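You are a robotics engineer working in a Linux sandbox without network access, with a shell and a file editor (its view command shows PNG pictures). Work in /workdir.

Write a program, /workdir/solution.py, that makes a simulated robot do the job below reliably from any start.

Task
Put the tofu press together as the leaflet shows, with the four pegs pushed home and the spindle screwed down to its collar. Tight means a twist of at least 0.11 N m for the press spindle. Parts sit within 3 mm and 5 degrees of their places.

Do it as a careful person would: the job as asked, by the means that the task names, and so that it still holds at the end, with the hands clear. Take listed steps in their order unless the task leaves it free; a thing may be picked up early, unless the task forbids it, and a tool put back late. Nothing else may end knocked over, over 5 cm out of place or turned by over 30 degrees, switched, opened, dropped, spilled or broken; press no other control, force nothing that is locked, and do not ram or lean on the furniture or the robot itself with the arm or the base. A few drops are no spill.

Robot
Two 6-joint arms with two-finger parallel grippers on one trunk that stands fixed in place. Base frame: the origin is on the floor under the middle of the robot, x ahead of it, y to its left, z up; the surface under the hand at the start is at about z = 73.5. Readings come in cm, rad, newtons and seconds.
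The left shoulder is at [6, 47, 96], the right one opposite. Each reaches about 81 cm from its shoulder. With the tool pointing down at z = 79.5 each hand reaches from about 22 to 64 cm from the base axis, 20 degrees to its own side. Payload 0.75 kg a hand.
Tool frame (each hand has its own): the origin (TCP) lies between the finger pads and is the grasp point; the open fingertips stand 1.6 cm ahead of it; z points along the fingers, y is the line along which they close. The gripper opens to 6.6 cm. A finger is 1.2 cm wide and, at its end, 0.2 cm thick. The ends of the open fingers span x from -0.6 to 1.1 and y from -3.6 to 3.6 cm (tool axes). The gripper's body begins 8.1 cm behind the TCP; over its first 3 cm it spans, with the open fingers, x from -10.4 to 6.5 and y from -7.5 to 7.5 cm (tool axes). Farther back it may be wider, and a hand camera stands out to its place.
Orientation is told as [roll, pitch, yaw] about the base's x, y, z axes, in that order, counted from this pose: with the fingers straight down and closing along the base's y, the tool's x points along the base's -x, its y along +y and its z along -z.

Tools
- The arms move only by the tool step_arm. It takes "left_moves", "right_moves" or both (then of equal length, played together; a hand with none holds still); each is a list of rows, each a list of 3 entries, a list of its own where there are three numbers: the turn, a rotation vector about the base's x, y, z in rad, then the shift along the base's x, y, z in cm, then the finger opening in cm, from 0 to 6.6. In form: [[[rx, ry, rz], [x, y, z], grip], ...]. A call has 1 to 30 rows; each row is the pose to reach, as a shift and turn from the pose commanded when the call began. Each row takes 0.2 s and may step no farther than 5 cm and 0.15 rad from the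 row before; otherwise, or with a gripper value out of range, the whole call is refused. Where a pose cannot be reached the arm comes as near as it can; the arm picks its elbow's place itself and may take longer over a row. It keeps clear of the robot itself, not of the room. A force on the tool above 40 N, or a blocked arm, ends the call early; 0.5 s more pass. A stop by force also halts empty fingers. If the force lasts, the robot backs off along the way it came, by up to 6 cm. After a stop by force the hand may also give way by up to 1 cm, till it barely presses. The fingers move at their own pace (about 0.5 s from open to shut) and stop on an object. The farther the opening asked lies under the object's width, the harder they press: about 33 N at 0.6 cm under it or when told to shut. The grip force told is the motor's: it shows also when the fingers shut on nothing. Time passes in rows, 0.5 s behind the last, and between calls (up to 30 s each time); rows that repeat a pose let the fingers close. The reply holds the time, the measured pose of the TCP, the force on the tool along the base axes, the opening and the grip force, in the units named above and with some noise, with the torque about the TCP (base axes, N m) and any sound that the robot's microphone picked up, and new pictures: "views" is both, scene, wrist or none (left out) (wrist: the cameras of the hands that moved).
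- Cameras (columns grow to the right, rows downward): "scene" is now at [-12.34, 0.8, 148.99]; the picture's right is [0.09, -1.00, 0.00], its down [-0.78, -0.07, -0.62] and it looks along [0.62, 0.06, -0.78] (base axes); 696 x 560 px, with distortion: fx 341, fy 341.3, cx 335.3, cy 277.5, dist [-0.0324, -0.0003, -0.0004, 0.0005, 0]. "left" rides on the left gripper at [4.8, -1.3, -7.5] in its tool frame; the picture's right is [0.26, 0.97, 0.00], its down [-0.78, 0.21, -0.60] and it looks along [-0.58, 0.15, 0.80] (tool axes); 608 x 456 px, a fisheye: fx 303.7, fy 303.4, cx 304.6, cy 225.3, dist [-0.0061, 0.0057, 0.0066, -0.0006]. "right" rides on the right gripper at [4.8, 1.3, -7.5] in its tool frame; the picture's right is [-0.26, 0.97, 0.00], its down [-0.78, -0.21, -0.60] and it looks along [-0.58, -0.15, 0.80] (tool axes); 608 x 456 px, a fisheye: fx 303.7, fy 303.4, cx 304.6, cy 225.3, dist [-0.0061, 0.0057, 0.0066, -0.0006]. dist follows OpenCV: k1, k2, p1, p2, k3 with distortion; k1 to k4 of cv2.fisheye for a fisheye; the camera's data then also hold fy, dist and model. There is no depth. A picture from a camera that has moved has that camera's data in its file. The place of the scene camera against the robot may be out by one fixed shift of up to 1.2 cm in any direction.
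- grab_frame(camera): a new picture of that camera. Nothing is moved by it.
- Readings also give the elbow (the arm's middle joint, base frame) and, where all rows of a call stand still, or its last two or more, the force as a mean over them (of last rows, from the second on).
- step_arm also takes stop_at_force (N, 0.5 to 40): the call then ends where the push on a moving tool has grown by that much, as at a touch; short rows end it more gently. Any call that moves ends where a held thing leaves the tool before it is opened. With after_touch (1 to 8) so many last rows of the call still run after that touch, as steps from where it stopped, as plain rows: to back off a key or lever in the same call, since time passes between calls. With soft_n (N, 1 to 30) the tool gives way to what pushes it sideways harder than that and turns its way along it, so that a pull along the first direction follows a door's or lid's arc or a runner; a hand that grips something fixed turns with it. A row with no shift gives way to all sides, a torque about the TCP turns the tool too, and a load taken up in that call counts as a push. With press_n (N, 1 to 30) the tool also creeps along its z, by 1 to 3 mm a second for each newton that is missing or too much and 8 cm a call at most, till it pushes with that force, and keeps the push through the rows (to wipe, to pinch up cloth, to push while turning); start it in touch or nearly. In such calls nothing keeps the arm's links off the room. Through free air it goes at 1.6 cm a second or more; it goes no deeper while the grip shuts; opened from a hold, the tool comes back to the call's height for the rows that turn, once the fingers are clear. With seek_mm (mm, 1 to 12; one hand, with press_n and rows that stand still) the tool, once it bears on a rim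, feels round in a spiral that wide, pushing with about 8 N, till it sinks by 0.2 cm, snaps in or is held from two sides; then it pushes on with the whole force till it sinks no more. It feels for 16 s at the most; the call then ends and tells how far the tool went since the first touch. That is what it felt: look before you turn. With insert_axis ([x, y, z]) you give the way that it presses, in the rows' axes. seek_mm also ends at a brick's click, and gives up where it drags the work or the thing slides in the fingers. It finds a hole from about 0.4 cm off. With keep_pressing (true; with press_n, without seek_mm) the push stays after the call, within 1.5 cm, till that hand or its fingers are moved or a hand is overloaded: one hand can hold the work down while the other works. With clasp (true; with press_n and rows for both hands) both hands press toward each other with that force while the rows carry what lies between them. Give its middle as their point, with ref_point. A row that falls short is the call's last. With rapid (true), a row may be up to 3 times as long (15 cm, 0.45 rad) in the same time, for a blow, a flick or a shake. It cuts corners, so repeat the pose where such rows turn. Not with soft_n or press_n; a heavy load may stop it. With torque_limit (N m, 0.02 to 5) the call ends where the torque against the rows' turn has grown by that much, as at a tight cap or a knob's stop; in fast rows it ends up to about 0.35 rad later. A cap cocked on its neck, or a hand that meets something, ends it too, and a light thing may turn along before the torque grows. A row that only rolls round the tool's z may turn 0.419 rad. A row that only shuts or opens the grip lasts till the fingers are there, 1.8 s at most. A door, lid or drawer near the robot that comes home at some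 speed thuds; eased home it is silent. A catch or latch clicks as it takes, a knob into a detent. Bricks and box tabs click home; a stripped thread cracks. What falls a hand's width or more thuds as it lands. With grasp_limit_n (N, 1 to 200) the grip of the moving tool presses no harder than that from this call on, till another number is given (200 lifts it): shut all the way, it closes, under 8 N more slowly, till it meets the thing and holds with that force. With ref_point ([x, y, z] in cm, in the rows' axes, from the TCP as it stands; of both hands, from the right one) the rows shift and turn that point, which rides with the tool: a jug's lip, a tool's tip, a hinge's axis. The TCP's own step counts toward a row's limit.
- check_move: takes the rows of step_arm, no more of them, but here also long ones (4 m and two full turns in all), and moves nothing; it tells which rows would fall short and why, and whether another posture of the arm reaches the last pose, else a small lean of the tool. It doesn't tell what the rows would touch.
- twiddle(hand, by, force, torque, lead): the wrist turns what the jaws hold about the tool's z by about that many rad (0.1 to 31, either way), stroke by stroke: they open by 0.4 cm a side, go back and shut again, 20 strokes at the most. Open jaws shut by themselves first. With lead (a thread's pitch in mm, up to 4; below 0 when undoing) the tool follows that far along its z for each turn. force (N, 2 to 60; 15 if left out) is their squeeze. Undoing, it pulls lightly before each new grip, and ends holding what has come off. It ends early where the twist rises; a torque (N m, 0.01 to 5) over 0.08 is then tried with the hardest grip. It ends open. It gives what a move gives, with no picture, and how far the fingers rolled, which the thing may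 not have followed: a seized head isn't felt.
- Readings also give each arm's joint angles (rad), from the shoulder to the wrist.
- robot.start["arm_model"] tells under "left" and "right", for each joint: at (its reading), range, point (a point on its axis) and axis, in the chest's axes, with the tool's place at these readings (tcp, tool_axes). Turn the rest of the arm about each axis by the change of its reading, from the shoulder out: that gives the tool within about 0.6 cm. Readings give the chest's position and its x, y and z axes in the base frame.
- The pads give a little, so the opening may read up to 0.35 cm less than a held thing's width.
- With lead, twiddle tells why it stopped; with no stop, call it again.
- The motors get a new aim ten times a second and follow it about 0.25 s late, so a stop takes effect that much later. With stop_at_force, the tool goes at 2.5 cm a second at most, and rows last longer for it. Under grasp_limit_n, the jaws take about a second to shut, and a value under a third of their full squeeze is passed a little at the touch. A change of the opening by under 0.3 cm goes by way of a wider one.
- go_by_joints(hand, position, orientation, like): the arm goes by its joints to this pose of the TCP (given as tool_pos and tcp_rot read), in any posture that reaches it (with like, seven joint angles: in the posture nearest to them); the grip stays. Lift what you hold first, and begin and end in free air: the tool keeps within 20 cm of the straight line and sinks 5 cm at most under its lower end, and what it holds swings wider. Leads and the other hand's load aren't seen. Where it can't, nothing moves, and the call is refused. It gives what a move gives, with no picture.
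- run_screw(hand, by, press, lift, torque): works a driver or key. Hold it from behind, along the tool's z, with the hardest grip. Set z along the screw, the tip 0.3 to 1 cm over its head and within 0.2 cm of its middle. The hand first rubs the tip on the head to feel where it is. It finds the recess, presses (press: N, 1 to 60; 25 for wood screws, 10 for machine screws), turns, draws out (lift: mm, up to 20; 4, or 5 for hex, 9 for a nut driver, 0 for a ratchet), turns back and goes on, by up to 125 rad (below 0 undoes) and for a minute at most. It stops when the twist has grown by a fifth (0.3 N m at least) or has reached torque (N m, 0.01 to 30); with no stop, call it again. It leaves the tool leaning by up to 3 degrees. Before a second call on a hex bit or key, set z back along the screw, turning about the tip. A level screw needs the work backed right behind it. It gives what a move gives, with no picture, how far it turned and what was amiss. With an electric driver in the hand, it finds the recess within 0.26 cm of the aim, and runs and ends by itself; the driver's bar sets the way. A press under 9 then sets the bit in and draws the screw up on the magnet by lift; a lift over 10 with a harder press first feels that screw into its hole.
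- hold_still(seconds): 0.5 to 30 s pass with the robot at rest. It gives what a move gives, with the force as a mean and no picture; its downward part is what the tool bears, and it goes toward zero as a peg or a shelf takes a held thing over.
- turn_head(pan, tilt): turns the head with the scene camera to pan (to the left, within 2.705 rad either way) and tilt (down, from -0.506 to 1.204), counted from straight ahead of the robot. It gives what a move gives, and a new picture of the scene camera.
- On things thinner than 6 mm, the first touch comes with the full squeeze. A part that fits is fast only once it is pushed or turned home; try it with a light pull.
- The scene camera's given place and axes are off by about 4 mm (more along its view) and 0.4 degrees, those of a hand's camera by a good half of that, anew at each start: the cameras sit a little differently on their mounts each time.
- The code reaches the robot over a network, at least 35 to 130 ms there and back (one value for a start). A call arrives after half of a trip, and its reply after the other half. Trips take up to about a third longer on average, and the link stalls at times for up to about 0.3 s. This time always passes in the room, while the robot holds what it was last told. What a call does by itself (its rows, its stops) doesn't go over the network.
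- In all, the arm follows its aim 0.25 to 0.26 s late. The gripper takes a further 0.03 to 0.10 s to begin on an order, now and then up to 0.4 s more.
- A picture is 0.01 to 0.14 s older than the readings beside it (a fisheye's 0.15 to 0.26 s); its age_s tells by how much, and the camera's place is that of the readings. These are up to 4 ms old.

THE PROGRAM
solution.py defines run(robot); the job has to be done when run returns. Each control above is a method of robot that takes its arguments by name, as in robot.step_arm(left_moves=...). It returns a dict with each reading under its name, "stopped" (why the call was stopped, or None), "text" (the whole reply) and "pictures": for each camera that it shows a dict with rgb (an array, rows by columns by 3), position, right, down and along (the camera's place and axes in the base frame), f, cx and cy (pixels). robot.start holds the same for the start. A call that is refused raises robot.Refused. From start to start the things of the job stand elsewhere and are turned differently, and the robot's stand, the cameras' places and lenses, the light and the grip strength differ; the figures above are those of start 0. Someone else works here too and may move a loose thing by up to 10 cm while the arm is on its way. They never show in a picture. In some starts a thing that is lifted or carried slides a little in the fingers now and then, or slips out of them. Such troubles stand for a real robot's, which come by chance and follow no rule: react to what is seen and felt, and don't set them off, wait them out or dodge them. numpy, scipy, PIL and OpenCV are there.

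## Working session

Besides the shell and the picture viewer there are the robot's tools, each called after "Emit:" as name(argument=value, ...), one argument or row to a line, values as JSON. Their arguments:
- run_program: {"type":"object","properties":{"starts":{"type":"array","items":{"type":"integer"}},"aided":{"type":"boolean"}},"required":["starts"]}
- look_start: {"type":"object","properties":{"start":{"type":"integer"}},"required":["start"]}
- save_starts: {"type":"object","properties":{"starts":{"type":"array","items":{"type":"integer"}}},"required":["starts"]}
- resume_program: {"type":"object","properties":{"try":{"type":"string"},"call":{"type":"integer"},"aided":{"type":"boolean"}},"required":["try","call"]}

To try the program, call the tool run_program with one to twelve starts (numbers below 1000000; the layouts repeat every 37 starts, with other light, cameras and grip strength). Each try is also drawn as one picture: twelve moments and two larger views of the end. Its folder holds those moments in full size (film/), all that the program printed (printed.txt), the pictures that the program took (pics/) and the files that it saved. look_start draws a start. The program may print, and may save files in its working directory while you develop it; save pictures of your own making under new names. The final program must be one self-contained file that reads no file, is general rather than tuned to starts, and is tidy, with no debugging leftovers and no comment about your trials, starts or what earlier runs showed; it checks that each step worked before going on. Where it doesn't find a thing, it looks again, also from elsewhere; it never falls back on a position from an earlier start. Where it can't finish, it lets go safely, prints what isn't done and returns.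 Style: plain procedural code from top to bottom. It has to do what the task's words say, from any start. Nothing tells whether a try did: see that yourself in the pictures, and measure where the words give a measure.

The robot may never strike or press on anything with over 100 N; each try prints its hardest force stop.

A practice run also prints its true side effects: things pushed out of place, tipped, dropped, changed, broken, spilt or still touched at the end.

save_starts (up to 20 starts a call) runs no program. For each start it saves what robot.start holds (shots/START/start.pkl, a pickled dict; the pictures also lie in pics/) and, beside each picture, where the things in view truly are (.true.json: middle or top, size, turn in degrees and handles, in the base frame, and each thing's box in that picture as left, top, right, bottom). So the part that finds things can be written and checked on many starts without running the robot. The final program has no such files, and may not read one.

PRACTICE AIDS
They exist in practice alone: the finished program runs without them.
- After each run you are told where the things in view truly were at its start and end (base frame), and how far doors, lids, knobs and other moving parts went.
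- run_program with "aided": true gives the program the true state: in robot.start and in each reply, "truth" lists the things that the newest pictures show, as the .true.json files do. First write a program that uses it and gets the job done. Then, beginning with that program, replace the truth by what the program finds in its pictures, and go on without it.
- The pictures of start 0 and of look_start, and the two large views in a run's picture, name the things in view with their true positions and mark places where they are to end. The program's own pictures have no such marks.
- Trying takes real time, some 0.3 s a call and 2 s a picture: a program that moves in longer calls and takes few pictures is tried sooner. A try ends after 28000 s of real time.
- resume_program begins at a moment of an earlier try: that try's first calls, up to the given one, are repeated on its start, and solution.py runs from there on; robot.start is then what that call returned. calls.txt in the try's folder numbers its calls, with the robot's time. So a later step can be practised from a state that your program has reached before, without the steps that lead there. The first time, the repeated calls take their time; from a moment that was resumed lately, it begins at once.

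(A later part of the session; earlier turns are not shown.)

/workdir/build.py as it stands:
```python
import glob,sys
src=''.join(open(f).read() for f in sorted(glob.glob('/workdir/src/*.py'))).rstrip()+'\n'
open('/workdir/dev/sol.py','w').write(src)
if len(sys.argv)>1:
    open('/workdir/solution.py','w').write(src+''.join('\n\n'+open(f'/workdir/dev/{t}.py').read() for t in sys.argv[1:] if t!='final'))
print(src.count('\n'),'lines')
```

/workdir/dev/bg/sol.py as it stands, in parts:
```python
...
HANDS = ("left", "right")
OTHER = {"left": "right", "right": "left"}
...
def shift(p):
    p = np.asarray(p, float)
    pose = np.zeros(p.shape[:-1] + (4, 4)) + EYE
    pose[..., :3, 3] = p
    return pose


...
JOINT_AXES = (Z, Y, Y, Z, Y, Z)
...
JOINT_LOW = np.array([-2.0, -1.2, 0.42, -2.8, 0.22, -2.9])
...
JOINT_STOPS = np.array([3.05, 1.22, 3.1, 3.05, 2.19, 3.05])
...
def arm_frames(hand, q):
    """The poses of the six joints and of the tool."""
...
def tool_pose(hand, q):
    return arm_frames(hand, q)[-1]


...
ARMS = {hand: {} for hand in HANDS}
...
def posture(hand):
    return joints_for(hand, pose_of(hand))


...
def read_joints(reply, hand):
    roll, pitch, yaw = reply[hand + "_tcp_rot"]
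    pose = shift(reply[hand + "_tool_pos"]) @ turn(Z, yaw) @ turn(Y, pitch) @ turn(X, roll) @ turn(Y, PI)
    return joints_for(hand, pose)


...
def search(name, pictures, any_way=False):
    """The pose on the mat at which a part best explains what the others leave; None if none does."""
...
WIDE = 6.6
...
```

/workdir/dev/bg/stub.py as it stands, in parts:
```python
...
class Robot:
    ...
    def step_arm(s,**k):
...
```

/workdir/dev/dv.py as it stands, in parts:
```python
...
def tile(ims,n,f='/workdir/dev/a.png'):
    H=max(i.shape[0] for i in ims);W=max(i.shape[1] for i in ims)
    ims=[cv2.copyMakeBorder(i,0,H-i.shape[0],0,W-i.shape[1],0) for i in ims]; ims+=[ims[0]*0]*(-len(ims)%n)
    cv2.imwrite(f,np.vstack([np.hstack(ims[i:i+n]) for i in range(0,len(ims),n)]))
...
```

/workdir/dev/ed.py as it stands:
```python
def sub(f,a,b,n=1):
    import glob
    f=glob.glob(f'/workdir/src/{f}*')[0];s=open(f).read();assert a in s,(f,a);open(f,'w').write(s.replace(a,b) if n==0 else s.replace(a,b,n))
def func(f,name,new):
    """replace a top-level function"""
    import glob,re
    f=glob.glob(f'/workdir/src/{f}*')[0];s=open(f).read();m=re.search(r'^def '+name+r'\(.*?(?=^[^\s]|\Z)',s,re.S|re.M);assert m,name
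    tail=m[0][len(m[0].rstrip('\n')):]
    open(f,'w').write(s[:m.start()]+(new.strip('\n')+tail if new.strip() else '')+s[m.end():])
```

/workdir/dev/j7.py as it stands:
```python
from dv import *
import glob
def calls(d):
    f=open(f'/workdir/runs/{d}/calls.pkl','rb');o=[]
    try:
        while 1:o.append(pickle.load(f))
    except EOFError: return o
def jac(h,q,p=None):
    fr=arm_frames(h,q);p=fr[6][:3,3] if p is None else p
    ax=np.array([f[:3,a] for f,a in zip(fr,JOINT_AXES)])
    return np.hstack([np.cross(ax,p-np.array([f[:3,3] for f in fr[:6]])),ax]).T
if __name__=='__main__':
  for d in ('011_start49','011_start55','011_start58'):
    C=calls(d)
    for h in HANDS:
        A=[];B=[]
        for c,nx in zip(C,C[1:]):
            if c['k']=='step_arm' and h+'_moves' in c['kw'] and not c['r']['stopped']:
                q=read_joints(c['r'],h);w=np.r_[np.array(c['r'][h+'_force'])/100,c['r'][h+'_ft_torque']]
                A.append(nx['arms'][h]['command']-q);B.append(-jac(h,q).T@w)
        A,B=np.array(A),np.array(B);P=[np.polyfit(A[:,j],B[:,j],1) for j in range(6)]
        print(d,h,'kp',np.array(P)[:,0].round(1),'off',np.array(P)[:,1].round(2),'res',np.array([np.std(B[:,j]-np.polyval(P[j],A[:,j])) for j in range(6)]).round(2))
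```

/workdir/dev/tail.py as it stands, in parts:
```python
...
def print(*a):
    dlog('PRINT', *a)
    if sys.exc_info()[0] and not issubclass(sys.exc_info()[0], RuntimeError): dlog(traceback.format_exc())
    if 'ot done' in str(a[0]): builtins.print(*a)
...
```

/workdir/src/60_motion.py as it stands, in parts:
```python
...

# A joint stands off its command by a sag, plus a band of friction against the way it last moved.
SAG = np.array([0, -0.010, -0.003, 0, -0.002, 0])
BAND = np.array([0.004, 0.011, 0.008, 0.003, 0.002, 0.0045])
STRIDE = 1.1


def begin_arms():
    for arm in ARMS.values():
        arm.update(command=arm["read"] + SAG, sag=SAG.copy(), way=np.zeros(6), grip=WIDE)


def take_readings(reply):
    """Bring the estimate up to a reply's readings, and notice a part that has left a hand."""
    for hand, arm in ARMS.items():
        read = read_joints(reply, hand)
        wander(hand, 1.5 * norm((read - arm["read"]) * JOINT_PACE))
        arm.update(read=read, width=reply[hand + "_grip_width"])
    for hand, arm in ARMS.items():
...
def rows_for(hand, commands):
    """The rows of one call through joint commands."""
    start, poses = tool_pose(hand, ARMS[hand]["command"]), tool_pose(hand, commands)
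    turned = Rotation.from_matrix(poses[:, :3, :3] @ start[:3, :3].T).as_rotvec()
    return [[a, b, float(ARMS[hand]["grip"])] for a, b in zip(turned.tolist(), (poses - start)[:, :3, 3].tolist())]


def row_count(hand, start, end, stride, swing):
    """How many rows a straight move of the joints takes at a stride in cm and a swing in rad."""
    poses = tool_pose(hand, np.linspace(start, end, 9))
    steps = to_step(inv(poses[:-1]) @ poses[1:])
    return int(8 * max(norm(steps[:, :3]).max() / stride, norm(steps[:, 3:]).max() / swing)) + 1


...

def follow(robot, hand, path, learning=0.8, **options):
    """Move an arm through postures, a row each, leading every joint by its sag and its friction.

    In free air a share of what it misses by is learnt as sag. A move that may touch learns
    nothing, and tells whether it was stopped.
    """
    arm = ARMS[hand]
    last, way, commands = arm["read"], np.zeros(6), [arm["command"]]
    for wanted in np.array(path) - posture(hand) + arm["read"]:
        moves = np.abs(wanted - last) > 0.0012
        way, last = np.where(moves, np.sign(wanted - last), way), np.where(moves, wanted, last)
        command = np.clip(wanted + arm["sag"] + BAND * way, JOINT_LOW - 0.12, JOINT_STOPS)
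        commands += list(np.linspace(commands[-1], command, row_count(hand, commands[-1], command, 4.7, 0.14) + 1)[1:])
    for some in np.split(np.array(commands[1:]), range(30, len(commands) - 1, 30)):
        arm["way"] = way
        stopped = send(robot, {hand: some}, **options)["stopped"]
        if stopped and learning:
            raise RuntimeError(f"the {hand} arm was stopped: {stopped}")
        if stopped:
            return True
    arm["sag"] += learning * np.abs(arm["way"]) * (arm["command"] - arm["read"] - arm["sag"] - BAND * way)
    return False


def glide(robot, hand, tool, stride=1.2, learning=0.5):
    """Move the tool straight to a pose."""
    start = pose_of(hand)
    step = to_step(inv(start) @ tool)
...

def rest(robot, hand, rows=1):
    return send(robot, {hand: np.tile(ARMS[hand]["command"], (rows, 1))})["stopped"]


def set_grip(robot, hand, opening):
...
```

```bash
cd /workdir/dev; cat j10.py; cat j12.py; cat q10.py; cat top.py; cat bg/all.txt | cut -c1-260 | head -50
```

```text
from j7 import *
def levers(h,q):
    """gravity torque features per joint for unit masses at elbow, wrist, hand"""
    fr=arm_frames(h,q);P=[fr[2][:3,3],fr[4][:3,3],at(fr[6],np.array([[-1.,0,-11]]))[0]]
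    return np.array([jac(h,q,p)[2]*(np.arange(6)<m) for p,m in zip(P,(2,4,6))])*-1/30
def samples(d,h):
    C=calls(d);who={}
    for l in open(f'/workdir/runs/{d}/log.txt'):
        w=l.split()
        if len(w)>3 and w[0].isdigit() and '.' in w[2]: who[int(w[0])]=w[2]
    S=[]
    for c,nx in zip(C,C[1:]):
        if c['r'].get('stopped'): break
        if c['k']=='step_arm' and h+'_moves' in c['kw'] and c['n'] in who:
            rows=c['kw'][h+'_moves'];T0=tool_pose(h,c['arms'][h]['command']);T=[T0]
            for a,b,g in rows:
                t=shift(T0[:3,3]+b);t[:3,:3]=Rotation.from_rotvec(a).as_matrix()@T0[:3,:3];T.append(t)
            S.append(dict(n=c['n'],who=who[c['n']],cmd=joints_for(h,np.array(T)),q0=c['arms'][h]['read'],q=read_joints(c['r'],h),way=nx['arms'][h]['way'],held=c['r'][h+'_gripper_force']>3,F=c['r'][h+'_force']))
    return S
if __name__=='__main__':
    D={(d,h):samples(d,h) for d in sorted(os.path.basename(p) for p in glob.glob('/workdir/runs/011_*')) for h in HANDS}
    pickle.dump(D,open('j10.pkl','wb'))
from j10 import *
D=pickle.load(open('j10.pkl','rb'))
np.set_printoptions(precision=1,linewidth=200)
def lev(h,q):
    fr=arm_frames(h,q);P=[fr[2][:3,3],fr[4][:3,3],*at(fr[6],np.array([[0,0,-11.],[10,0,-11],[0,10*SIDE[h],-11]]))]
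    L=np.array([jac(h,q,p)[2]*(np.arange(6)<m) for p,m in zip(P,(2,4,6,6,6))])*-1/30;L[3:]-=L[2];return L
IDX=[(0,1),(1,1),(2,1),(1,2),(2,2),(2,3),(3,3),(2,4),(3,4),(3,5),(4,5)]
def sagf(h,q):
    L=lev(h,q);F=np.zeros((6,len(IDX)))
    for k,(m,j) in enumerate(IDX): F[j,k]=L[m,j]*1e-3
    return F
def cart(h,q):
    B=np.eye(6);B[3:,3:]=tool_pose(h,q)[:3,:3].T;return B@jac(h,q)
A=[];y=[];j=[];meta=[]
for (d,h),S in D.items():
    q0=S[0]['q0']
    for s in S:
        if s['who'].split('.')[1] in('settle','travel') or s['who']=='reach_for.glide':
            O=np.linalg.solve(cart(h,s['cmd'][-1]),cart(h,q0));g=np.array([.5,.5,1,0,0])@lev(h,s['q']);w=s['way']
            step=(s['cmd'][-1]-s['cmd'][-2])*w
            F=np.hstack([sagf(h,s['q'])-O@sagf(h,q0),np.diag(w)*1e-3,np.diag(w*abs(g))[:,1:3]*1e-3]);t=s['cmd'][-1]-s['q']-O@SAG
            ok=(w!=0)&((s['cmd'][-1]-s['cmd'][max(0,len(s['cmd'])-3)])*w>.009)
            for k in np.nonzero(ok)[0]: A.append(F[k]);y.append(t[k]);j.append(k);meta.append((step[k],w[k],s['q'][k],int(d[-2:])*2+(h=='left'),s['q'][2],g[k],s['held']))
A,y,j,meta=map(np.array,(A,y,j,meta));w=np.ones(len(y))
for _ in range(8):
    p=np.linalg.lstsq(A*w[:,None],y*w,rcond=None)[0];r=y-A@p;sd=np.array([1.48*np.median(abs(r[j==k])) for k in range(6)]);w=1/np.hypot(sd[j],r/2)
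print(list(zip(IDX,p.round(1).tolist())),p[len(IDX):],sd*1e3)
for k in range(6):
    m=j==k;e=[0,.006,.01,.015,.022,.032,.05,.2]
    print(k,'band resid by step',[ (round(1e3*np.median(x),1),round(1480*np.median(abs(x-np.median(x))),1)) if len(x)>8 else None for a,b in zip(e,e[1:]) for x in [(r*meta[:,1])[m&(meta[:,0]>a)&(meta[:,0]<=b)]]].__repr__().replace('np.float64',''))
ims=[]
for key in (49*2+1,56*2+1,58*2):
  for k in range(6):
    im=np.full((200,500,3),255,np.uint8);m=(j==k)&(meta[:,3]==key);x=meta[m,2];cv2.line(im,(0,100),(500,100),(0,0,0))
    for a,b,c in zip(x,r[m],meta[m,1]): cv2.circle(im,(int(10+480*(a-x.min())/np.ptp(x)),int(100-5e3*b)),2,(0,0,255) if c>0 else (255,0,0),-1)
    cv2.putText(im,f'{key//2} j{k} {x.min():.2f}..{x.max():.2f}',(5,15),0,.5,(0,0,0));ims.append(im)
tile([ims[i+6*k] for i in range(6) for k in range(3)],3)
import re,sys,glob
for f in sorted(glob.glob(f'/workdir/runs/{sys.argv[1]}/log.txt')):
    o='';job='';last='';pm=None
    for l in open(f):
        w=l.split()
        if len(w)<3 or not w[0].isdigit(): continue
        m=re.search(r'mis\[([^\]]*)\]',l);m=[float(x) for x in m[1].split()] if m else None
        if w[2]=='JOB': job=' '.join(w[4:])
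        elif sys.argv[2] not in job or not m: continue
        elif w[2].endswith('start_in'): last='S';o+=' (%d,%d)'%(round(pm[0]*100),round(pm[1]*100))
        elif w[2].endswith('rub'): last='r'
        elif w[2].startswith('push_home'): last='P'
        elif w[2]=='LOOK':
            if last=='S' and m[2]>4.4: o+='x(%d,%d)'%(round(m[0]*100),round(m[1]*100))
            elif last and 1.2<m[2]<4.4: o+=f'{last}{m[2]:.1f}[{m[0]*100:.0f},{m[1]*100:.0f}]'
            last='';pm=m
    print(f.split('/')[-2][-2:],o[:420])
from dv import *
def top(k=3.1,label=''):
    im=np.full((int(62*k),int(100*k),3),255,np.uint8)
    for n in bodies():
        b=model(n)
        for f,h in zip(b['frames'],b['half']):
            P=at(pose_of(n)@f,grid(BOTH,BOTH,BOTH)*h);u=np.c_[50-P[:,1],84-P[:,0]]*k
            c={'mat':(170,170,170),'slat':(0,0,255),'upright':(0,150,0),'block':(255,0,255),'lid':(255,120,0),'spindle':(0,180,255)}.get(PARTS.get(n,n),(0,0,0))
            cv2.polylines(im,[cv2.convexHull((u*16).astype(np.int32))],True,c,1,cv2.LINE_AA,4)
    for h in HANDS: cv2.circle(im,(int((50-47*SIDE[h])*k),int(78*k)),int(60*k),(200,230,200))
    cv2.putText(im,label,(12,18),0,.6,(0,0,0));return im
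if __name__=='__main__':
    ims=[]
    for s in range(37):
        PARENT.clear()
        for n,T in truth(s).items(): put(n,None,T,JOLT)
        ims.append(top(label=str(s)))
    tile(ims,5)
0 cpu43 t757 p270  upr:R70L38>70 upr:R30>30 peg:R0L48>30 peg:R0L89>31 sla:R19L32>49 sla:R19>19!1.1 lon:L19>20 lon:L9>9 sho:L40>40 sho:L40>40 lid:L9>9 blo:R40>40 bea:L20>19 peg:R0L109>0 peg:R15L46>35 spi:L29>29 turn:l30/60
1 cpu43 t727 p262  upr:R70>70!1.2 upr:R50>50 peg:R0L61>30 peg:R0L49>42 sla:R40>40 sla:R39>39 lon:L29>29 lon:L9>9 sho:L40>40 sho:L39>39 lid:L19>19 blo:R29>29 bea:L20>19 peg:R0L99>9 peg:R0L86>35 spi:R40>40 turn:l30/60
right slat: the grasp does not suit yet
2 cpu53 t739 p267  upr:R80>79 upr:R49>49 peg:R0L61>30 peg:R0L89>31 sla:R40>40 sla:R20[down slat 2 [ 50. -24.]]R30>30 lon:L29>29 lon:L9>9 sho:L40>40 sho:L40>40 lid:L19>19 blo:R30>29 bea:L19>19 peg:R0L66>17 peg:R0L86>35 spi:R39>40 turn:l30/60
3 cpu57 t737 p268  upr:L29>30 upr:R30>30 peg:R0L61>33 peg:R0L59>24 sla:R49L39>19 sla:R39>39 lon:L20>20 lon:L9>9 sho:L40>39 sho:L40>40 lid:L9>9 blo:R39>39 bea:L9>9 peg:R0L83>0 peg:R0L38>35 spi:R49>49 turn:l19/120
4 cpu143 t857 p285  upr:L9[down lid [42. 32.]][slide bed l [-10.   0.] -0.0]R70>70!1.2 upr:R79>80 peg:R0L59>51 peg:R0L64>48 sla:R50>49 sla:R30[down spindle [ 63. -28.]]R10[down spindle [ 65. -40.]][slide slat 2 r [ 0. -5.] 0.2]R49>49 lon:L19>19 lon:L9>9 sho:L2
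lower right peg: the grasp does not suit yet
right short side: the grasp does not suit yet
5 cpu70 t789 p274  upr:[slide bed l [-1.  1.] 0.1]R70>69 upr:R49>49 peg:R0L59>56 peg:R0[down peg 3 [ 48. -43.]]R19>48 sla:R30>30 sla:R30>30 lon:L39>39 lon:L19>20 sho:L40>40 sho:L0[down short side 2 [35. 30.]]L29R49>39 lid:L30>30 blo:R29>29 bea:L29>30 peg:R0L99
6 cpu46 t721 p262  upr:R80>79 upr:R30>30 peg:R0L48>30 peg:R0L99>31 sla:R39>39 sla:R20>20 lon:L29>29 lon:L9>9 sho:L40>40 sho:L40>40 lid:L19>19 blo:R29>29 bea:L19>19 peg:R0L119>17 peg:R0L83>35 spi:R40>40 turn:l30/60
7 cpu57 t731 p267  upr:R80>79 upr:R30>30 peg:R0L84>35 peg:L0[down lid [32. 24.]]R0L44>45 sla:R40>40 sla:R20>20 lon:L29>29 lon:L10>9 sho:L39>40 sho:L39>40 lid:L19>19 blo:R29>29 bea:L39>39 peg:R0L99>10 peg:R0L79>41 spi:L30>30 turn:l30/60
8 cpu45 t710 p266  upr:R40L53>60 upr:R29>29 peg:R0L48>30 peg:R0L89>31 sla:R39>39 sla:R29>29 lon:L29>29 lon:L9>9 sho:L39>40 sho:L40>40 lid:L19>19 blo:L19>19 bea:L19>19 peg:R0L119>17 peg:R0L83>35 spi:R39>40 turn:l30/60
9 cpu47 t722 p262  upr:L29>29 upr:R29>29 peg:R0L55>30 peg:R0L89>31 sla:R39>39 sla:R20>20 lon:L30>30 lon:L9>9 sho:L40>40 sho:L39>39 lid:L19>19 blo:R30>29 bea:L20>19 peg:R0L109>0 peg:R0L89>35 spi:R39>39 turn:l30/60
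10 cpu48 t717 p266  upr:L49>49 upr:R30>30 peg:R0L48>33 peg:R0L36>30 sla:L40>40 sla:R50L39>19 lon:L9>10 lon:L9>10 sho:L39>40 sho:L39>40 lid:L9>9 blo:R59>60 bea:L10>9 peg:R0L62>9 peg:R0L37>17 spi:R70>70 turn:l10/120
11 cpu47 t717 p262  upr:R80>79 upr:R30>30 peg:R17L47>30 peg:R0L74>31 sla:R40>40!1.1 sla:R30>30 lon:L30>30 lon:L9>9 sho:L39>40 sho:L39>40 lid:L19>19 blo:R30>29 bea:L19>19 peg:R0L119>9 peg:R0L59>35 spi:R39>39 turn:l30/60
12 cpu58 t755 p264  upr:R79>79 upr:R29>29 peg:R0L61>30 peg:R0L64>42 sla:R40>40 sla:[slide slat 1 r [-0. -3.] 0.1]R20>20 lon:L29>29 lon:L9>9 sho:L40>40 sho:L40>40 lid:L20>20 blo:R30>30 bea:L19>19 peg:R0L83>0 peg:R0L89>35 spi:R40>39 turn:l30/60
13 cpu50 t722 p262  upr:L49>49 upr:R29>29 peg:R0L67>30 peg:R0L74>31 sla:R40>40 sla:R19>20 lon:L29>30 lon:L9>10 sho:L40>40 sho:L39>39 lid:L20>20 blo:R30>29 bea:L20>19 peg:R0L83>0 peg:R0L93>35 spi:R39>39 turn:l30/60
right slat: the grasp does not suit yet
14 cpu52 t755 p267  upr:L50>50 upr:R29>29 peg:R0L48>33 peg:R0L48>30 sla:L49>50 sla:R0[down slat 2 [33.  1.]]L30>30 lon:L10>10 lon:L10>10 sho:L39>40 sho:L39>40 lid:L10>10 blo:R60>60 bea:L10>9 peg:R0L88>20 peg:R0L20>24 spi:R70>70 turn:l10/120
15 cpu49 t702 p262  upr:L70>70 upr:R30>30 peg:R0L61>30 peg:R0L44>31 sla:R40>40 sla:R19>20 lon:L29>29 lon:L9>9 sho:L40>40 sho:L40>40 lid:L19>19 blo:R29>29 bea:L50>50 peg:R0L66>17 peg:R0L79>41 spi:R40>39 turn:l30/60
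16 cpu51 t715 p262  upr:L30>30 upr:R29>29 peg:R0L79>30 peg:R0L74>31 sla:R40>40 sla:R40>40 lon:L29>30 lon:L9>9 sho:L39>40 sho:L40>40 lid:L20>20 blo:R29>29 bea:L19>19 peg:R0L68>0 peg:R0L89>35 spi:R39>40 turn:l30/60
17 cpu53 t713 p262  upr:R79>79 upr:R40>40 peg:R0L61>30 peg:R0L87>33 sla:R40>39 sla:R19>20 lon:L29>29 lon:L9>9 sho:L40>40 sho:L40>40 lid:L19>19 blo:R29>29 bea:L19>19 peg:R0L83>0 peg:R0L83>35 spi:R39>40 turn:l30/60
right short side: the grasp does not suit yet
18 cpu42 t796 p275  upr:R69L69>30 upr:R80>80 peg:R0L30>33 peg:R0L30>33 sla:L29>30 sla:R29L43>39 lon:L29>29!1.7 lon:L10>9 sho:L9>10 sho:L19[down short side 2 [59. 43.]]L40>40 lid:L19>19 blo:R50>50 bea:L39>39 peg:R0L55>0 peg:R0L31>35 spi:R60>60 turn:l30/60
19 cpu57 t800 p277  upr:L0[down lid [37. 32.]][slide bed l [-4. -0.] 0.1]R59L88>50 upr:R30>30 peg:R0L48>30 peg:R0L59>35 sla:R50>50 sla:R20>20 lon:L29>29 lon:L9>9 sho:L20>20 sho:L50R74>39 lid:L19>19 blo:R50>50 bea:L40>39 peg:R0L109>0 peg:R0L48>48 spi:R40>40 tur
20 cpu51 t732 p262  upr:R70>70!1.2 upr:R30>29 peg:R0L56>30 peg:R0L74>31 sla:R39>39 sla:R20>20 lon:L29>29 lon:L9>9 sho:L40>40 sho:L40>40 lid:L20>20 blo:R30>29 bea:L19>19 peg:R0L98>0 peg:R0L89>35 spi:R40>40 turn:l30/60
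right slat: the grasp does not suit yet
lid: the grasp does not suit yet
21 cpu64 t816 p282  upr:[slide bed l [-4.  1.] -0.0]R29L41>60 upr:R30>30 peg:R0L61>33 peg:R0L59>24 sla:R20L67>49 sla:R30[down slat 1 [32. -7.]]L29>29 lon:L29>29 lon:L9>9 sho:L40>40 sho:L40>40 lid:R10[down lid [33.  3.]]L9>9 blo:R39>40 bea:L29>29 peg:R0L109>0 p
22 cpu43 t713 p262  upr:R80>79 upr:R29>29 peg:R0L67>30 peg:R0L89>31 sla:R39>39 sla:R29>29 lon:L29>29 lon:L9>9 sho:L40>40 sho:L39>39 lid:L20>20 blo:R30>29 bea:L20>19 peg:R0L109>0 peg:R0L93>35 spi:R40>39 turn:l30/60
right slat: the slat is out of reach
right slat: the slat is out of reach
right slat: the slat is out of reach
right slat: the slat is out of reach
right slat: the slat is out of reach
right slat: the slat is out of reach
right slat: the slat is out of reach
right slat: the slat is out of reach
23 cpu61 t288 p97  upr:R59L107>69 upr:R29>29 peg:R0L88>35 peg:R0L107>35 sla:L30>30 sla:R0[down block [34. -9.]]FAIL
24 cpu49 t731 p262  upr:R69>69!1.2 upr:R50>49 peg:R0L48>30 peg:R0L89>31 sla:R49>49 sla:R29>29 lon:L29>29 lon:L9>9 sho:L40>40 sho:L40>40 lid:L19>19 blo:R29>29 bea:L29>29 peg:R0L109>0 peg:R0L84>35 spi:R40>40 turn:l30/60
25 cpu50 t750 p268  upr:R70L37>59 upr:R30>30 peg:R0L79>33 peg:R0L89>24 sla:L20>19 sla:R39>39 lon:L20>20 lon:L9>9 sho:L39>39 sho:L40>40 lid:L9>9 blo:R40>40 bea:L19>19 peg:R0L119>10 peg:R0L88>35 spi:R50>50 turn:l20/120
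26 cpu56 t847 p278  upr:[slide bed l [-1.  2.] 0.2]R70L25>60 upr:R30>29 peg:R15L31>39 peg:R0L79>41 sla:R20L71>49 sla:[slide slat 1 r [-3.  0.] -0.2]R29>29!1.1 lon:L30>29 lon:L9>9 sho:L20>20 sho:L50R74>40 lid:L19>19 blo:R39>40 bea:L20>19 peg:R0L116>0 peg:R0L74>
27 cpu59 t800 p274  upr:R50L48>50 upr:R30>30 peg:R0L55>33 peg:R0L46>24 sla:R40L59>39 sla:[slide slat 2 r [ 0. -1.] -0.2]R40>39 lon:L19>20 lon:L10>9 sho:L39>40 sho:L39>40 lid:L9>9 blo:R39>40 bea:L10>9 peg:R0L89>10 peg:R0L88>35 spi:R50>50 turn:l20/120
28 cpu59 t752 p266  upr:L40>40 upr:R29>29 peg:R0L56>30 peg:R10L76>33 sla:R39L43>39 sla:R20>20 lon:L30>30 lon:L9>9 sho:L40>40 sho:L40>40 lid:L19>19 blo:R29>29 bea:L39>39 peg:R0L119>10 peg:R14L43>35 spi:R50>50 turn:l30/60
29 cpu50 t762 p266  upr:R60>59 upr:R50>50 peg:R0L45>24 peg:L45R83>45 sla:R29>30 sla:R10>10 lon:L40>40 lon:L19>20 sho:L40>40 sho:L49R63>20 lid:L29>29 blo:R30>30 bea:L40>39 peg:R0L109>0 peg:R0L58>67 spi:L40>40 turn:r39/60
left slat: it is not home yet
left slat: it is not home yet
left slat: it is not home yet
left slat: it is not home yet
left slat: it is not home yet
```

```bash
cd /workdir/dev; cat j7.py | head -20; cp sol.py sol_011.py; time python j12.py 2>&1 | cut -c1-400
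```

```text
from dv import *
import glob
def calls(d):
    f=open(f'/workdir/runs/{d}/calls.pkl','rb');o=[]
    try:
        while 1:o.append(pickle.load(f))
    except EOFError: return o
def jac(h,q,p=None):
    fr=arm_frames(h,q);p=fr[6][:3,3] if p is None else p
    ax=np.array([f[:3,a] for f,a in zip(fr,JOINT_AXES)])
    return np.hstack([np.cross(ax,p-np.array([f[:3,3] for f in fr[:6]])),ax]).T
if __name__=='__main__':
  for d in ('011_start49','011_start55','011_start58'):
    C=calls(d)
    for h in HANDS:
        A=[];B=[]
        for c,nx in zip(C,C[1:]):
            if c['k']=='step_arm' and h+'_moves' in c['kw'] and not c['r']['stopped']:
                q=read_joints(c['r'],h);w=np.r_[np.array(c['r'][h+'_force'])/100,c['r'][h+'_ft_torque']]
                A.append(nx['arms'][h]['command']-q);B.append(-jac(h,q).T@w)
[((0, 1), -12.4), ((1, 1), 12.4), ((2, 1), -18.3), ((1, 2), 10.4), ((2, 2), -19.8), ((2, 3), -30.7), ((3, 3), -1.6), ((2, 4), -22.1), ((3, 4), 0.8), ((3, 5), 1.2), ((4, 5), 1.4)] [4.6 4.6 4.  3.6 3.7 6.3 3.2 3.9] [2.3 4.1 6.3 4.2 4.5 5. ]
0 band resid by step [((0.5), (2.0)), ((0.4), (1.9)), ((-0.2), (2.3)), ((-1.8), (2.3)), ((-1.5), (1.7)), None, None]
1 band resid by step [((-1.2), (4.1)), ((0.3), (4.7)), ((-0.4), (3.6)), ((0.7), (3.5)), ((-0.4), (4.0)), ((1.7), (2.9)), ((1.4), (6.6))]
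2 band resid by step [((-1.0), (4.2)), ((-0.8), (4.8)), ((-0.9), (5.5)), ((-0.1), (4.5)), ((0.2), (5.6)), ((0.3), (7.5)), ((4.2), (12.5))]
3 band resid by step [((-0.5), (3.2)), ((-0.6), (4.0)), ((-0.5), (4.1)), ((-0.0), (4.2)), ((0.8), (4.8)), ((2.0), (5.5)), ((4.3), (6.8))]
4 band resid by step [((-1.6), (3.9)), ((-1.3), (3.7)), ((-0.8), (4.1)), ((-0.0), (4.6)), ((0.5), (4.2)), ((1.6), (5.1)), ((1.6), (9.0))]
5 band resid by step [((-1.0), (3.6)), ((-1.0), (4.1)), ((0.1), (4.0)), ((0.3), (4.6)), ((0.0), (5.6)), ((0.5), (6.1)), ((1.4), (7.1))]
real	0m4.251s
user	0m4.092s
sys	0m0.080s
```

```bash
cd /workdir/dev; cat > j13.py <<'E'
from j7 import *
for d in sorted(os.path.basename(p) for p in glob.glob('/workdir/runs/011_*')):
    C=calls(d);k=0
    for c in C:
        if (c['r'].get('stopped') or 'out of reach' in c['r'].get('text','')) and k<3:
            k+=1
            print(d[-2:],c['n'],[h[0] for h in HANDS if h+'_moves' in c['kw']],str(c['r']['stopped'])[:60],[l[:200] for l in c['r']['text'].split('\n') if 'out of reach' in l][:k==1],[(1000*(read_joints(c['r'],h)-c['arms'][h]['read'])).round().astype(int).tolist() for h in HANDS if h+'_moves' not in c['kw']])
E
python j13.py; ./lg 011_start56 1355 1376 | cut -c1-150
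```

```text
42 613 ['l'] stopped in row 9 (left hand): the held thing left the tool;  [] [[-1, 0, 1, 0, 1, -1]]
49 1476 ['l'] stopped in row 3 (left hand): the torque grew by the amount  [] [[0, 0, 0, 0, 0, 0]]
49 1483 ['l'] stopped in row 3 (left hand): the torque grew by the amount  [] [[0, 0, 0, 0, 0, 0]]
53 276 ['l'] stopped in row 8 (left hand): the held thing left the tool;  [] [[0, 1, 0, -1, 1, -1]]
53 410 ['l'] stopped in row 4 (left hand): the force on the tool passed i [] [[0, -1, -1, -1, 6, -1]]
53 418 ['l'] stopped in row 4 (left hand): the force on the tool passed i [] [[-2, -2, 5, 0, 0, -3]]
56 1352 ['l'] stopped in row 3 (left hand): the torque grew by the amount  [] [[0, 0, 0, 0, 0, 0]]
56 1359 ['l'] stopped in row 3 (left hand): the torque grew by the amount  [] [[0, 0, 0, 0, 0, 0]]
58 1364 ['l'] stopped in row 3 (left hand): the torque grew by the amount  [] [[0, 0, 0, 0, 0, 0]]
58 1371 ['l'] stopped in row 4 (left hand): the torque grew by the amount  [] [[0, 0, 0, 0, 0, 0]]
58 1519 ['l'] None [] [[0, 0, 0, 0, 0, 0]]
63 370 ['l'] stopped in row 3 (left hand): the force on the tool passed i [] [[1, 0, 0, -10, -1, 7]]
63 479 ['r'] None [] [[0, 0, 0, 0, 0, 0]]
63 480 ['r'] None [] [[-1, 0, 1, 0, -1, 0]]
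1355 1812.3 LOOK l 0.1s bed:41/0.76 spindle:98/0.62 bed [-9.85 2.42 94.34] mis[-0. -0.08 0.02][-0.5 0.1 -4.5]
1356 1813.5 carry_on.tighten l n2 e[0.01 -0.1 0.23] F[-0.7,2.7,-2.9] mis[-0. -0.08 0.02][-0.5 0.1 -4.5]
1357 1814.4 tighten.glide l n1 e[0.04 -0.22 0.44] F[12.1,-14.6,0.0] mis[-0. -0.08 0.02][-0.5 0.1 -4.5]
1358 1815.6 GRIP left spindle w 4.05 4.3 at [0.01 0.04 8.27] z [-0.13 -0.48 -0.87] tilt 31 off [0.43 0. 0.43 -0. 0. 0.]
1359 1816.8 TEXT stopped in row 3 (left hand): the torque grew by the amount asked; the commanded pose is now the measured one
1359 1816.8 carry_on.tighten l n30 e[0.28 0.18 0.18] F[2.1,-2.2,-0.1] mis[-0.01 -0.18 0.11][0.1 0.6 -6.4] STOPPED
1362 1818.9 LOOK l 0.1s bed:31/0.79 spindle:95/0.57 peg 1:12/0.42 bed [-9.85 2.45 94.4] mis[-0.01 -0.06 0.02][-0.6 -0.1 -2.4]
1364 1821.4 get_clear.glide l n3 e[0.03 -0.17 0.47] F[1.6,-1.0,-5.4] mis[-0.01 -0.06 0.02][-0.6 -0.1 -2.4]
1364 1821.4 JOB check_pegs checking the pegs
1365 1828.8 look_at.travel l n28 e[0.09 -0.4 1.37] F[-6.8,2.9,3.6] w6.6
1367 1829.7 LOOK l 0.1s bed:132/0.77 bed [-9.87 2.39 94.35] 
1368 1833.7 look_at.travel l n14 e[-0.49 -0.96 0.07] F[0.4,0.8,-5.6] w6.6
1370 1834.5 LOOK l 0.1s bed:50/0.74 peg 1:41/0.53 bed [-9.85 2.33 94.4] 
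1371 1840.8 look_at.travel r n26 e[-0.28 -0.52 -0.9] F[-9.0,-5.2,4.1] w6.6
1373 1841.6 LOOK r 0.1s bed:170/0.69 bed [-9.87 2.36 94.4] 
1374 1844.9 look_at.travel r n11 e[-0.49 0.23 -0.48] F[-12.8,-9.5,-3.3] w6.6
1376 1845.7 LOOK r 0.1s bed:39/0.78 bed [-9.86 2.4 94.36] 
1376 1845.7 JOB fit_part lower left peg
```

```bash
cd /workdir/dev; cat > j13.py <<'E'
from j7 import *
for d in ('011_start49','011_start56','011_start58','011_start42','011_start63'):
    C=calls(d);k=0
    for i,c in enumerate(C):
        if (c['r'].get('stopped') or 'out of reach' in c['r'].get('text','')) and k<(3 if d[-2:] in '58 63' else 1):
            k+=1
            o=[h for h in HANDS if h+'_moves' not in c['kw']][0]
            S=[x for x in C[i-2:i+6] if 'left_force' in x['r']]
            print(d[-2:],c['n'],o,[(x['n']-c['n'],x['r'][o+'_force']) for x in S][:5],[l[:300] for l in c['r']['text'].split('\n') if 'out of reach' in l])
            if k==1: print('    own',[(x['n']-c['n'],x['r'][OTHER[o]+'_force'],(1000*(read_joints(x['r'],OTHER[o])-read_joints(c['r'],OTHER[o]))).round().astype(int).tolist()) for x in S][2:5])
E
python j13.py
```

```text
49 1476 right [(-2, [0.7, 0.6, -0.7]), (-1, [0.6, 0.3, -0.8]), (0, [-0.2, 0.3, -0.6]), (1, [0.0, 0.2, -0.9]), (2, [0.5, -0.2, -0.3])] []
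    own [(0, [-4.9, 7.0, -1.9], [0, 0, 0, 0, 0, 0]), (1, [-5.7, 7.2, -2.7], [-1, 1, -3, 5, 8, 0]), (2, [-6.0, 7.9, -1.9], [0, 1, -2, 4, 7, 0])]
56 1352 right [(-2, [-0.8, -0.4, -0.4]), (-1, [0.0, -0.3, 0.3]), (0, [0.1, -1.0, -0.2]), (1, [-0.2, 1.0, -0.1]), (2, [0.0, -0.2, 0.2])] []
    own [(0, [-7.0, 9.5, -0.6], [0, 0, 0, 0, 0, 0]), (1, [-6.0, 5.3, -1.8], [0, 0, 0, 0, 1, -1]), (2, [-5.2, 5.9, -2.6], [-1, -1, 3, 2, -1, -2])]
58 1364 right [(-2, [-0.4, 0.2, -1.2]), (-1, [0.3, 0.0, 0.0]), (0, [0.1, -1.0, -0.7]), (1, [-0.5, 0.6, 0.3]), (2, [-0.2, 0.9, 0.1])] []
    own [(0, [-4.9, 6.8, -0.1], [0, 0, 0, 0, 0, 0]), (1, [-5.2, 5.4, -1.5], [1, -1, 2, -7, 0, 0]), (2, [-5.7, 5.3, -2.0], [0, -1, 1, -7, 0, 0])]
58 1371 right [(-2, [1.0, 0.0, 0.1]), (-1, [-0.2, 0.5, 0.1]), (0, [-0.9, 0.4, -0.5]), (1, [0.5, 0.3, -0.1]), (2, [0.9, 1.1, -0.9])] []
58 1519 right [(-2, [-9.4, -7.5, 0.6]), (-1, [-6.8, -5.7, 0.1]), (0, [-6.9, -5.8, 0.9]), (1, [-0.2, 0.5, -8.6])] ['left hand out of reach, approached as far as the arm can: row 1 (row 1: the arm is stretched; short by 0.6 cm and 0.035 rad)']
42 613 right [(-2, [4.6, 4.5, -2.5]), (-1, [3.1, 3.0, 4.5]), (0, [-0.7, 0.9, -1.4]), (1, [0.3, -0.6, -0.4]), (2, [0.6, -1.6, 4.7])] []
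    own [(0, [10.2, -14.9, 0.6], [0, 0, 0, 0, 0, 0]), (1, [3.0, -2.5, 4.4], [585, -1193, 552, 497, 774, -906]), (2, [3.7, -1.9, 5.2], [585, -1193, 553, 498, 775, -908])]
63 370 right [(0, [-1.4, -0.8, 0.3]), (1, [-2.1, -1.2, -0.5]), (4, [-2.1, -0.7, -0.8]), (5, [-1.9, -0.2, 0.3])] []
    own [(4, [13.8, -17.2, -3.5], [0, 2, 22, -1, -31, 0]), (5, [11.4, -16.5, -3.7], [0, -232, 331, 9, -155, -5])]
63 479 left [(-2, [-8.8, 5.0, -2.5]), (-1, [-7.9, 4.8, -1.4]), (0, [-6.6, 4.0, -1.4]), (1, [-6.3, 2.8, -0.6]), (2, [-6.5, 3.3, -1.7])] ['right hand out of reach, approached as far as the arm can: row 10 (row 10: the arm is stretched; short by 2.3 cm and 0.122 rad)']
63 480 left [(-2, [-7.9, 4.8, -1.4]), (-1, [-6.6, 4.0, -1.4]), (0, [-6.3, 2.8, -0.6]), (1, [-6.5, 3.3, -1.7]), (2, [-5.6, 2.4, -1.3])] ['right hand out of reach, approached as far as the arm can: row 5 (row 5: the arm is stretched; short by 2.4 cm and 0.122 rad)']
```

```bash
cd /workdir/dev; cat > q12.py <<'E'
import re,sys,glob,collections
D={'upright':3.6,'lower':4.6,'slat':1.05,'long':.7,'short':6,'lid':4.4,'block':1,'beam':4.6,'upper':3.8,'spindle':5.1};R=collections.defaultdict(list)
for f in sorted(glob.glob(f'/workdir/runs/{sys.argv[1]}/log.txt')):
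    job='';pre=None;pm=None
    for l in open(f):
        w=l.split()
        if len(w)<3 or not w[0].isdigit(): continue
        m=re.search(r'mis\[([^\]]*)\]',l);m=[float(x) for x in m[1].split()] if m else None
        if w[2]=='JOB': job=next((k for k in D if k in w[4:]),None)
        elif not job or not m: continue
        elif w[2].endswith('start_in'): pre=(pm,m)
        elif w[2]=='LOOK':
            if pre: R[job].append((pre[0][2]-D[job],pre[1][2]-D[job],m[2]-D[job]))
            pre=None;pm=m
for k,v in R.items():
    print(k,'ok',sorted(round(100*a[1]) for a in v if a[2]<-.15),'\n    fail',sorted(round(100*a[1]) for a in v if a[2]>=-.15))
E
python q12.py '011*'; python q10.py '011*' 'lower' | cut -c1-330
```

```text
upright ok [-98, -85, -82, -81, -69, -62, -60, -59, -59, -58, -57, -51, -51, -48, -48, -47, -44, -42, -40, -37, -28] 
    fail [4, 14]
lower ok [-64, -62, -54, -53, -50, -49, -44, -44, -37, -37, -36, -36, -34, -28] 
    fail [-11, -11, -9, -5, -3, -3, -2, -2, -2, -1, -1, -1, -1, -1, -1, -1, -1, -1, 0, 0, 0, 1, 1, 1, 2, 3, 24]
slat ok [-60, -55, -51, -50, -49, -47, -44, -41, -36, -23] 
    fail [-3, 13, 864, 867]
long ok [-77, -72, -57, -48, -45, -41, -41, -40, -34, -20] 
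    fail [-6, -3, -2, -2, 0, 0, 2, 5]
short ok [-101, -94, -82, -81, -81, -77, -76, -72, -71, -70, -68, -67, -65, -63, -58, -58, -57, -56, -56, -55, -54, -54, -52, -52, -51, -51, -50, -50, -49, -48, -47, -46, -45, -42, -38, -36, -33, -33, -7] 
    fail [-3]
lid ok [-67, -59, -53, -51, -44] 
    fail [-4]
block ok [-57, -55, -44, -27] 
    fail []
beam ok [-89, -64, -56, -49, -41, -39, -38, -28] 
    fail [2]
upper ok [-56, -50, -50, -47, -35, -17] 
    fail [-40, -33, -12]
spindle ok [-89, -68, -56, -53] 
    fail []
41 
42  (-2,7)S4.1[3,4]P3.3[3,5]P1.8[3,-7] (-3,4)x(-29,16) (-11,2)x(-22,24)r4.2[6,2]P3.8[-5,-3]P3.0[-6,-1]P1.6[4,-1]P1.3[-2,7]
49  (-1,-2)S4.0[3,-1]P3.2[2,0]P1.6[5,-6] (5,6)x(-25,11) (-3,4)x(-31,29) (-14,0)x(-30,21) (21,4)S4.3[8,6]P3.5[3,6]P1.9[-1,11]
53  (0,7)S3.9[-8,0]P3.0[-1,8]P1.5[-1,5] (-3,-8)S4.2[2,-7]P3.5[5,5]P2.2[4,3]P1.5[41,10] (-22,6)x(-14,32) (-70,-49)x(-3,27)r4.3[-3,32]P4.0[8,49]P3.9[-3,59]P3.8[8,67]
55  (2,8)x(-20,38) (1,-5)x(-34,16)r4.3[-8,4] (13,2)S3.9[4,9]P3.0[-8,-4]P1.4[-7,-2] (2,1)x(31,19) (4,3)x(33,15) (-2,-5)x(40,8) (7,-2)x(47,15) (-2,2)x(44,21) (1,3)x(37,17) (6,4)x(37,18) (1,-1)x(34,11) (3,0)x(41,8) (0,-16)S4.2[3,-5]P3.6[10,-2]P2.9[3,5]P1.4[10,-3]
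56  (-4,7)x(12,41)r4.1[12,7]P3.1[11,8]P1.4[14,3] (-2,4)x(-11,39) (-2,-1)x(-12,29) (-1,-8)S4.3[-1,5]P3.5[-5,3]P2.0[-9,1]
58  (-4,7)S4.1[1,8]P3.2[-3,3]P1.5[-2,-0] (4,4)x(-12,32) (1,-13)S4.2[-6,-6]P3.5[1,-0]P2.0[4,12]
60  (-3,2)S4.1[1,-2]P3.2[7,5]P1.7[10,2] (-3,-1)S4.2[3,-7]P3.5[3,6]P2.2[5,-3]P1.8[31,-17]P1.7[34,-18]P1.6[0,4]
63  (3,3)S4.1[4,5]P3.2[2,7]P1.6[4,3] (4,1)x(34,17) (-9,4)x(23,26) (-8,8)x(22,24) (10,-6)x(35,5) (5,4)x(36,20)r4.3[4,9]P3.7[-5,6]P2.6[-5,1]
66  (1,9)S4.1[5,-7]P3.2[-2,1]P1.7[3,3]
```

```bash
cd /workdir/dev; cat > /tmp/e1.py <<'E'
from ed import *
sub('60','''# A joint stands off its command by a sag, plus a band of friction against the way it last moved.
SAG = np.array([0, -0.010, -0.003, 0, -0.002, 0])
BAND = np.array([0.004, 0.011, 0.008, 0.003, 0.002, 0.0045])
STRIDE = 1.1
''','''# A joint stands off its command by a sag, plus a band of friction against the way it last moved.
# Sag and drag are per unit of the weight's turning load on the joint.
SAG = np.array([0, -7.5, -7.7, -30, -21, 0]) / 1000
BAND = np.array([4.6, 4.0, 4.0, 3.4, 3.4, 6.0]) / 1000
DRAG = np.array([0, 3.4, 3.9, 0, 0, 0]) / 1000
STRIDE = 1.1


def lead(hand, q, way=0):
    """How far the command has to lie beyond a posture that the joints come to in given ways."""
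    frames = arm_frames(hand, q)
    masses = np.array([frames[2][:3, 3], frames[4][:3, 3], (frames[6] @ shift((-1, 0, -11)))[:3, 3]])
    borne = [(0.5, 0.5, 1)] * 2 + [(0, 0.5, 1)] * 4
    load = np.array([np.cross(weights @ (masses - frame[:3, 3]), frame[:3, axis])[Z] / 30
                     for frame, axis, weights in zip(frames, JOINT_AXES, borne)])
    return SAG * load + (BAND + DRAG * np.abs(load)) * way
''')
func('60','begin_arms','''
def begin_arms():
    for hand, arm in ARMS.items():
        arm.update(command=arm["read"] + START_SHARE * lead(hand, arm["read"]), grip=WIDE)
''')
func('60','send','''
def send(robot, hand, commands, **options):
    """One call that takes a hand through joint commands; tells why it was stopped, if it was."""
    reply = robot.step_arm(**{hand + "_moves": rows_for(hand, commands)}, **options)
    read = read_joints(reply, hand)
    cut_short = reply["stopped"] or "out of reach" in reply["text"]
    ARMS[hand]["command"] = read + lead(hand, read) if cut_short else commands[-1]
    if reply["stopped"]:
        ARMS[OTHER[hand]]["command"] = read_joints(reply, OTHER[hand])
    take_readings(reply)
    return reply["stopped"]
''')
func('60','follow','''
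def follow(robot, hand, path, learning=0.8, **options):
    """Move an arm through postures, a row each, leading every joint by its sag and its friction.

    In free air a share of what it misses by goes to correct where its command is taken to be.
    A move that may touch learns nothing, and tells whether it was stopped.
    """
    arm = ARMS[hand]
    last, way, aims = arm["read"], np.zeros(6), []
    for wanted in np.array(path) - posture(hand) + arm["read"]:
        moves = np.abs(wanted - last) > 0.0012
        way, last = np.where(moves, np.sign(wanted - last), way), np.where(moves, wanted, last)
        aims.append(np.clip(wanted + lead(hand, wanted, way), JOINT_LOW - 0.12, JOINT_STOPS))
    while aims:
        commands = [arm["command"]]
        while aims and len(commands) <= 30:
            count = row_count(hand, commands[-1], aims[0], 4.7, 0.14)
            commands.append(aims.pop(0) if count == 1 else commands[-1] + (aims[0] - commands[-1]) / count)
        stopped = send(robot, hand, np.array(commands[1:]), **options)
        if stopped and learning:
            raise RuntimeError(f"the {hand} arm was stopped: {stopped}")
        if stopped:
            return True
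    missed = arm["command"] - arm["read"] - lead(hand, arm["read"], way)
    arm["command"] = arm["command"] - learning * np.abs(way) * np.clip(missed, -0.04, 0.04)
    return False
''')
func('60','rest','''
def rest(robot, hand, rows=1):
    return send(robot, hand, np.tile(ARMS[hand]["command"], (rows, 1)))
''')
E
python /tmp/e1.py 2>&1 || (cp /tmp/e1.py e_tmp.py; python e_tmp.py)
cat > j14.py <<'E'
# how is the start command related to the start reading: residual of the first travels under both assumptions
import sys;sys.path.insert(0,'.')
from j7 import *
D=pickle.load(open('j10.pkl','rb'));OLD=np.array([0,-.010,-.003,0,-.002,0])
def cart(h,q):
    B=np.eye(6);B[3:,3:]=tool_pose(h,q)[:3,:3].T;return B@jac(h,q)
for sh in (0,.5,1,1.5):
    R=[]
    for (d,h),S in D.items():
        q0=S[0]['q0'];r=[]
        for s in S:
            if s['who'].split('.')[1] in('settle','travel'):
                O=np.linalg.solve(cart(h,s['cmd'][-1]),cart(h,q0))
                e=s['cmd'][-1]+O@(sh*lead(h,q0)-OLD)-s['q']-lead(h,s['q'],s['way']);r.append((jac(h,s['q'])@e)[:3])
        R.append(np.r_[np.median(r,0),1.48*np.median(abs(r-np.median(r,0)),0)])
    print(sh,np.mean(R,0),np.std(R,0)[:3])
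E
cd ..; sed -i 's/START_SHARE \* //' src/60_motion.py; python build.py; cd dev; python j14.py
```

```text
Traceback (most recent call last):
  File "/tmp/e1.py", line 1, in <module>
    from ed import *
ModuleNotFoundError: No module named 'ed'
2114 lines
0 [-0.056  0.026 -0.886  0.107  0.096  0.132] [0.045 0.072 0.118]
0.5 [-0.019  0.01  -0.328  0.103  0.096  0.132] [0.027 0.04  0.067]
1 [ 0.018 -0.009  0.232  0.106  0.096  0.132] [0.027 0.046 0.033]
1.5 [ 0.055 -0.027  0.791  0.11   0.096  0.131] [0.041 0.079 0.063]
```

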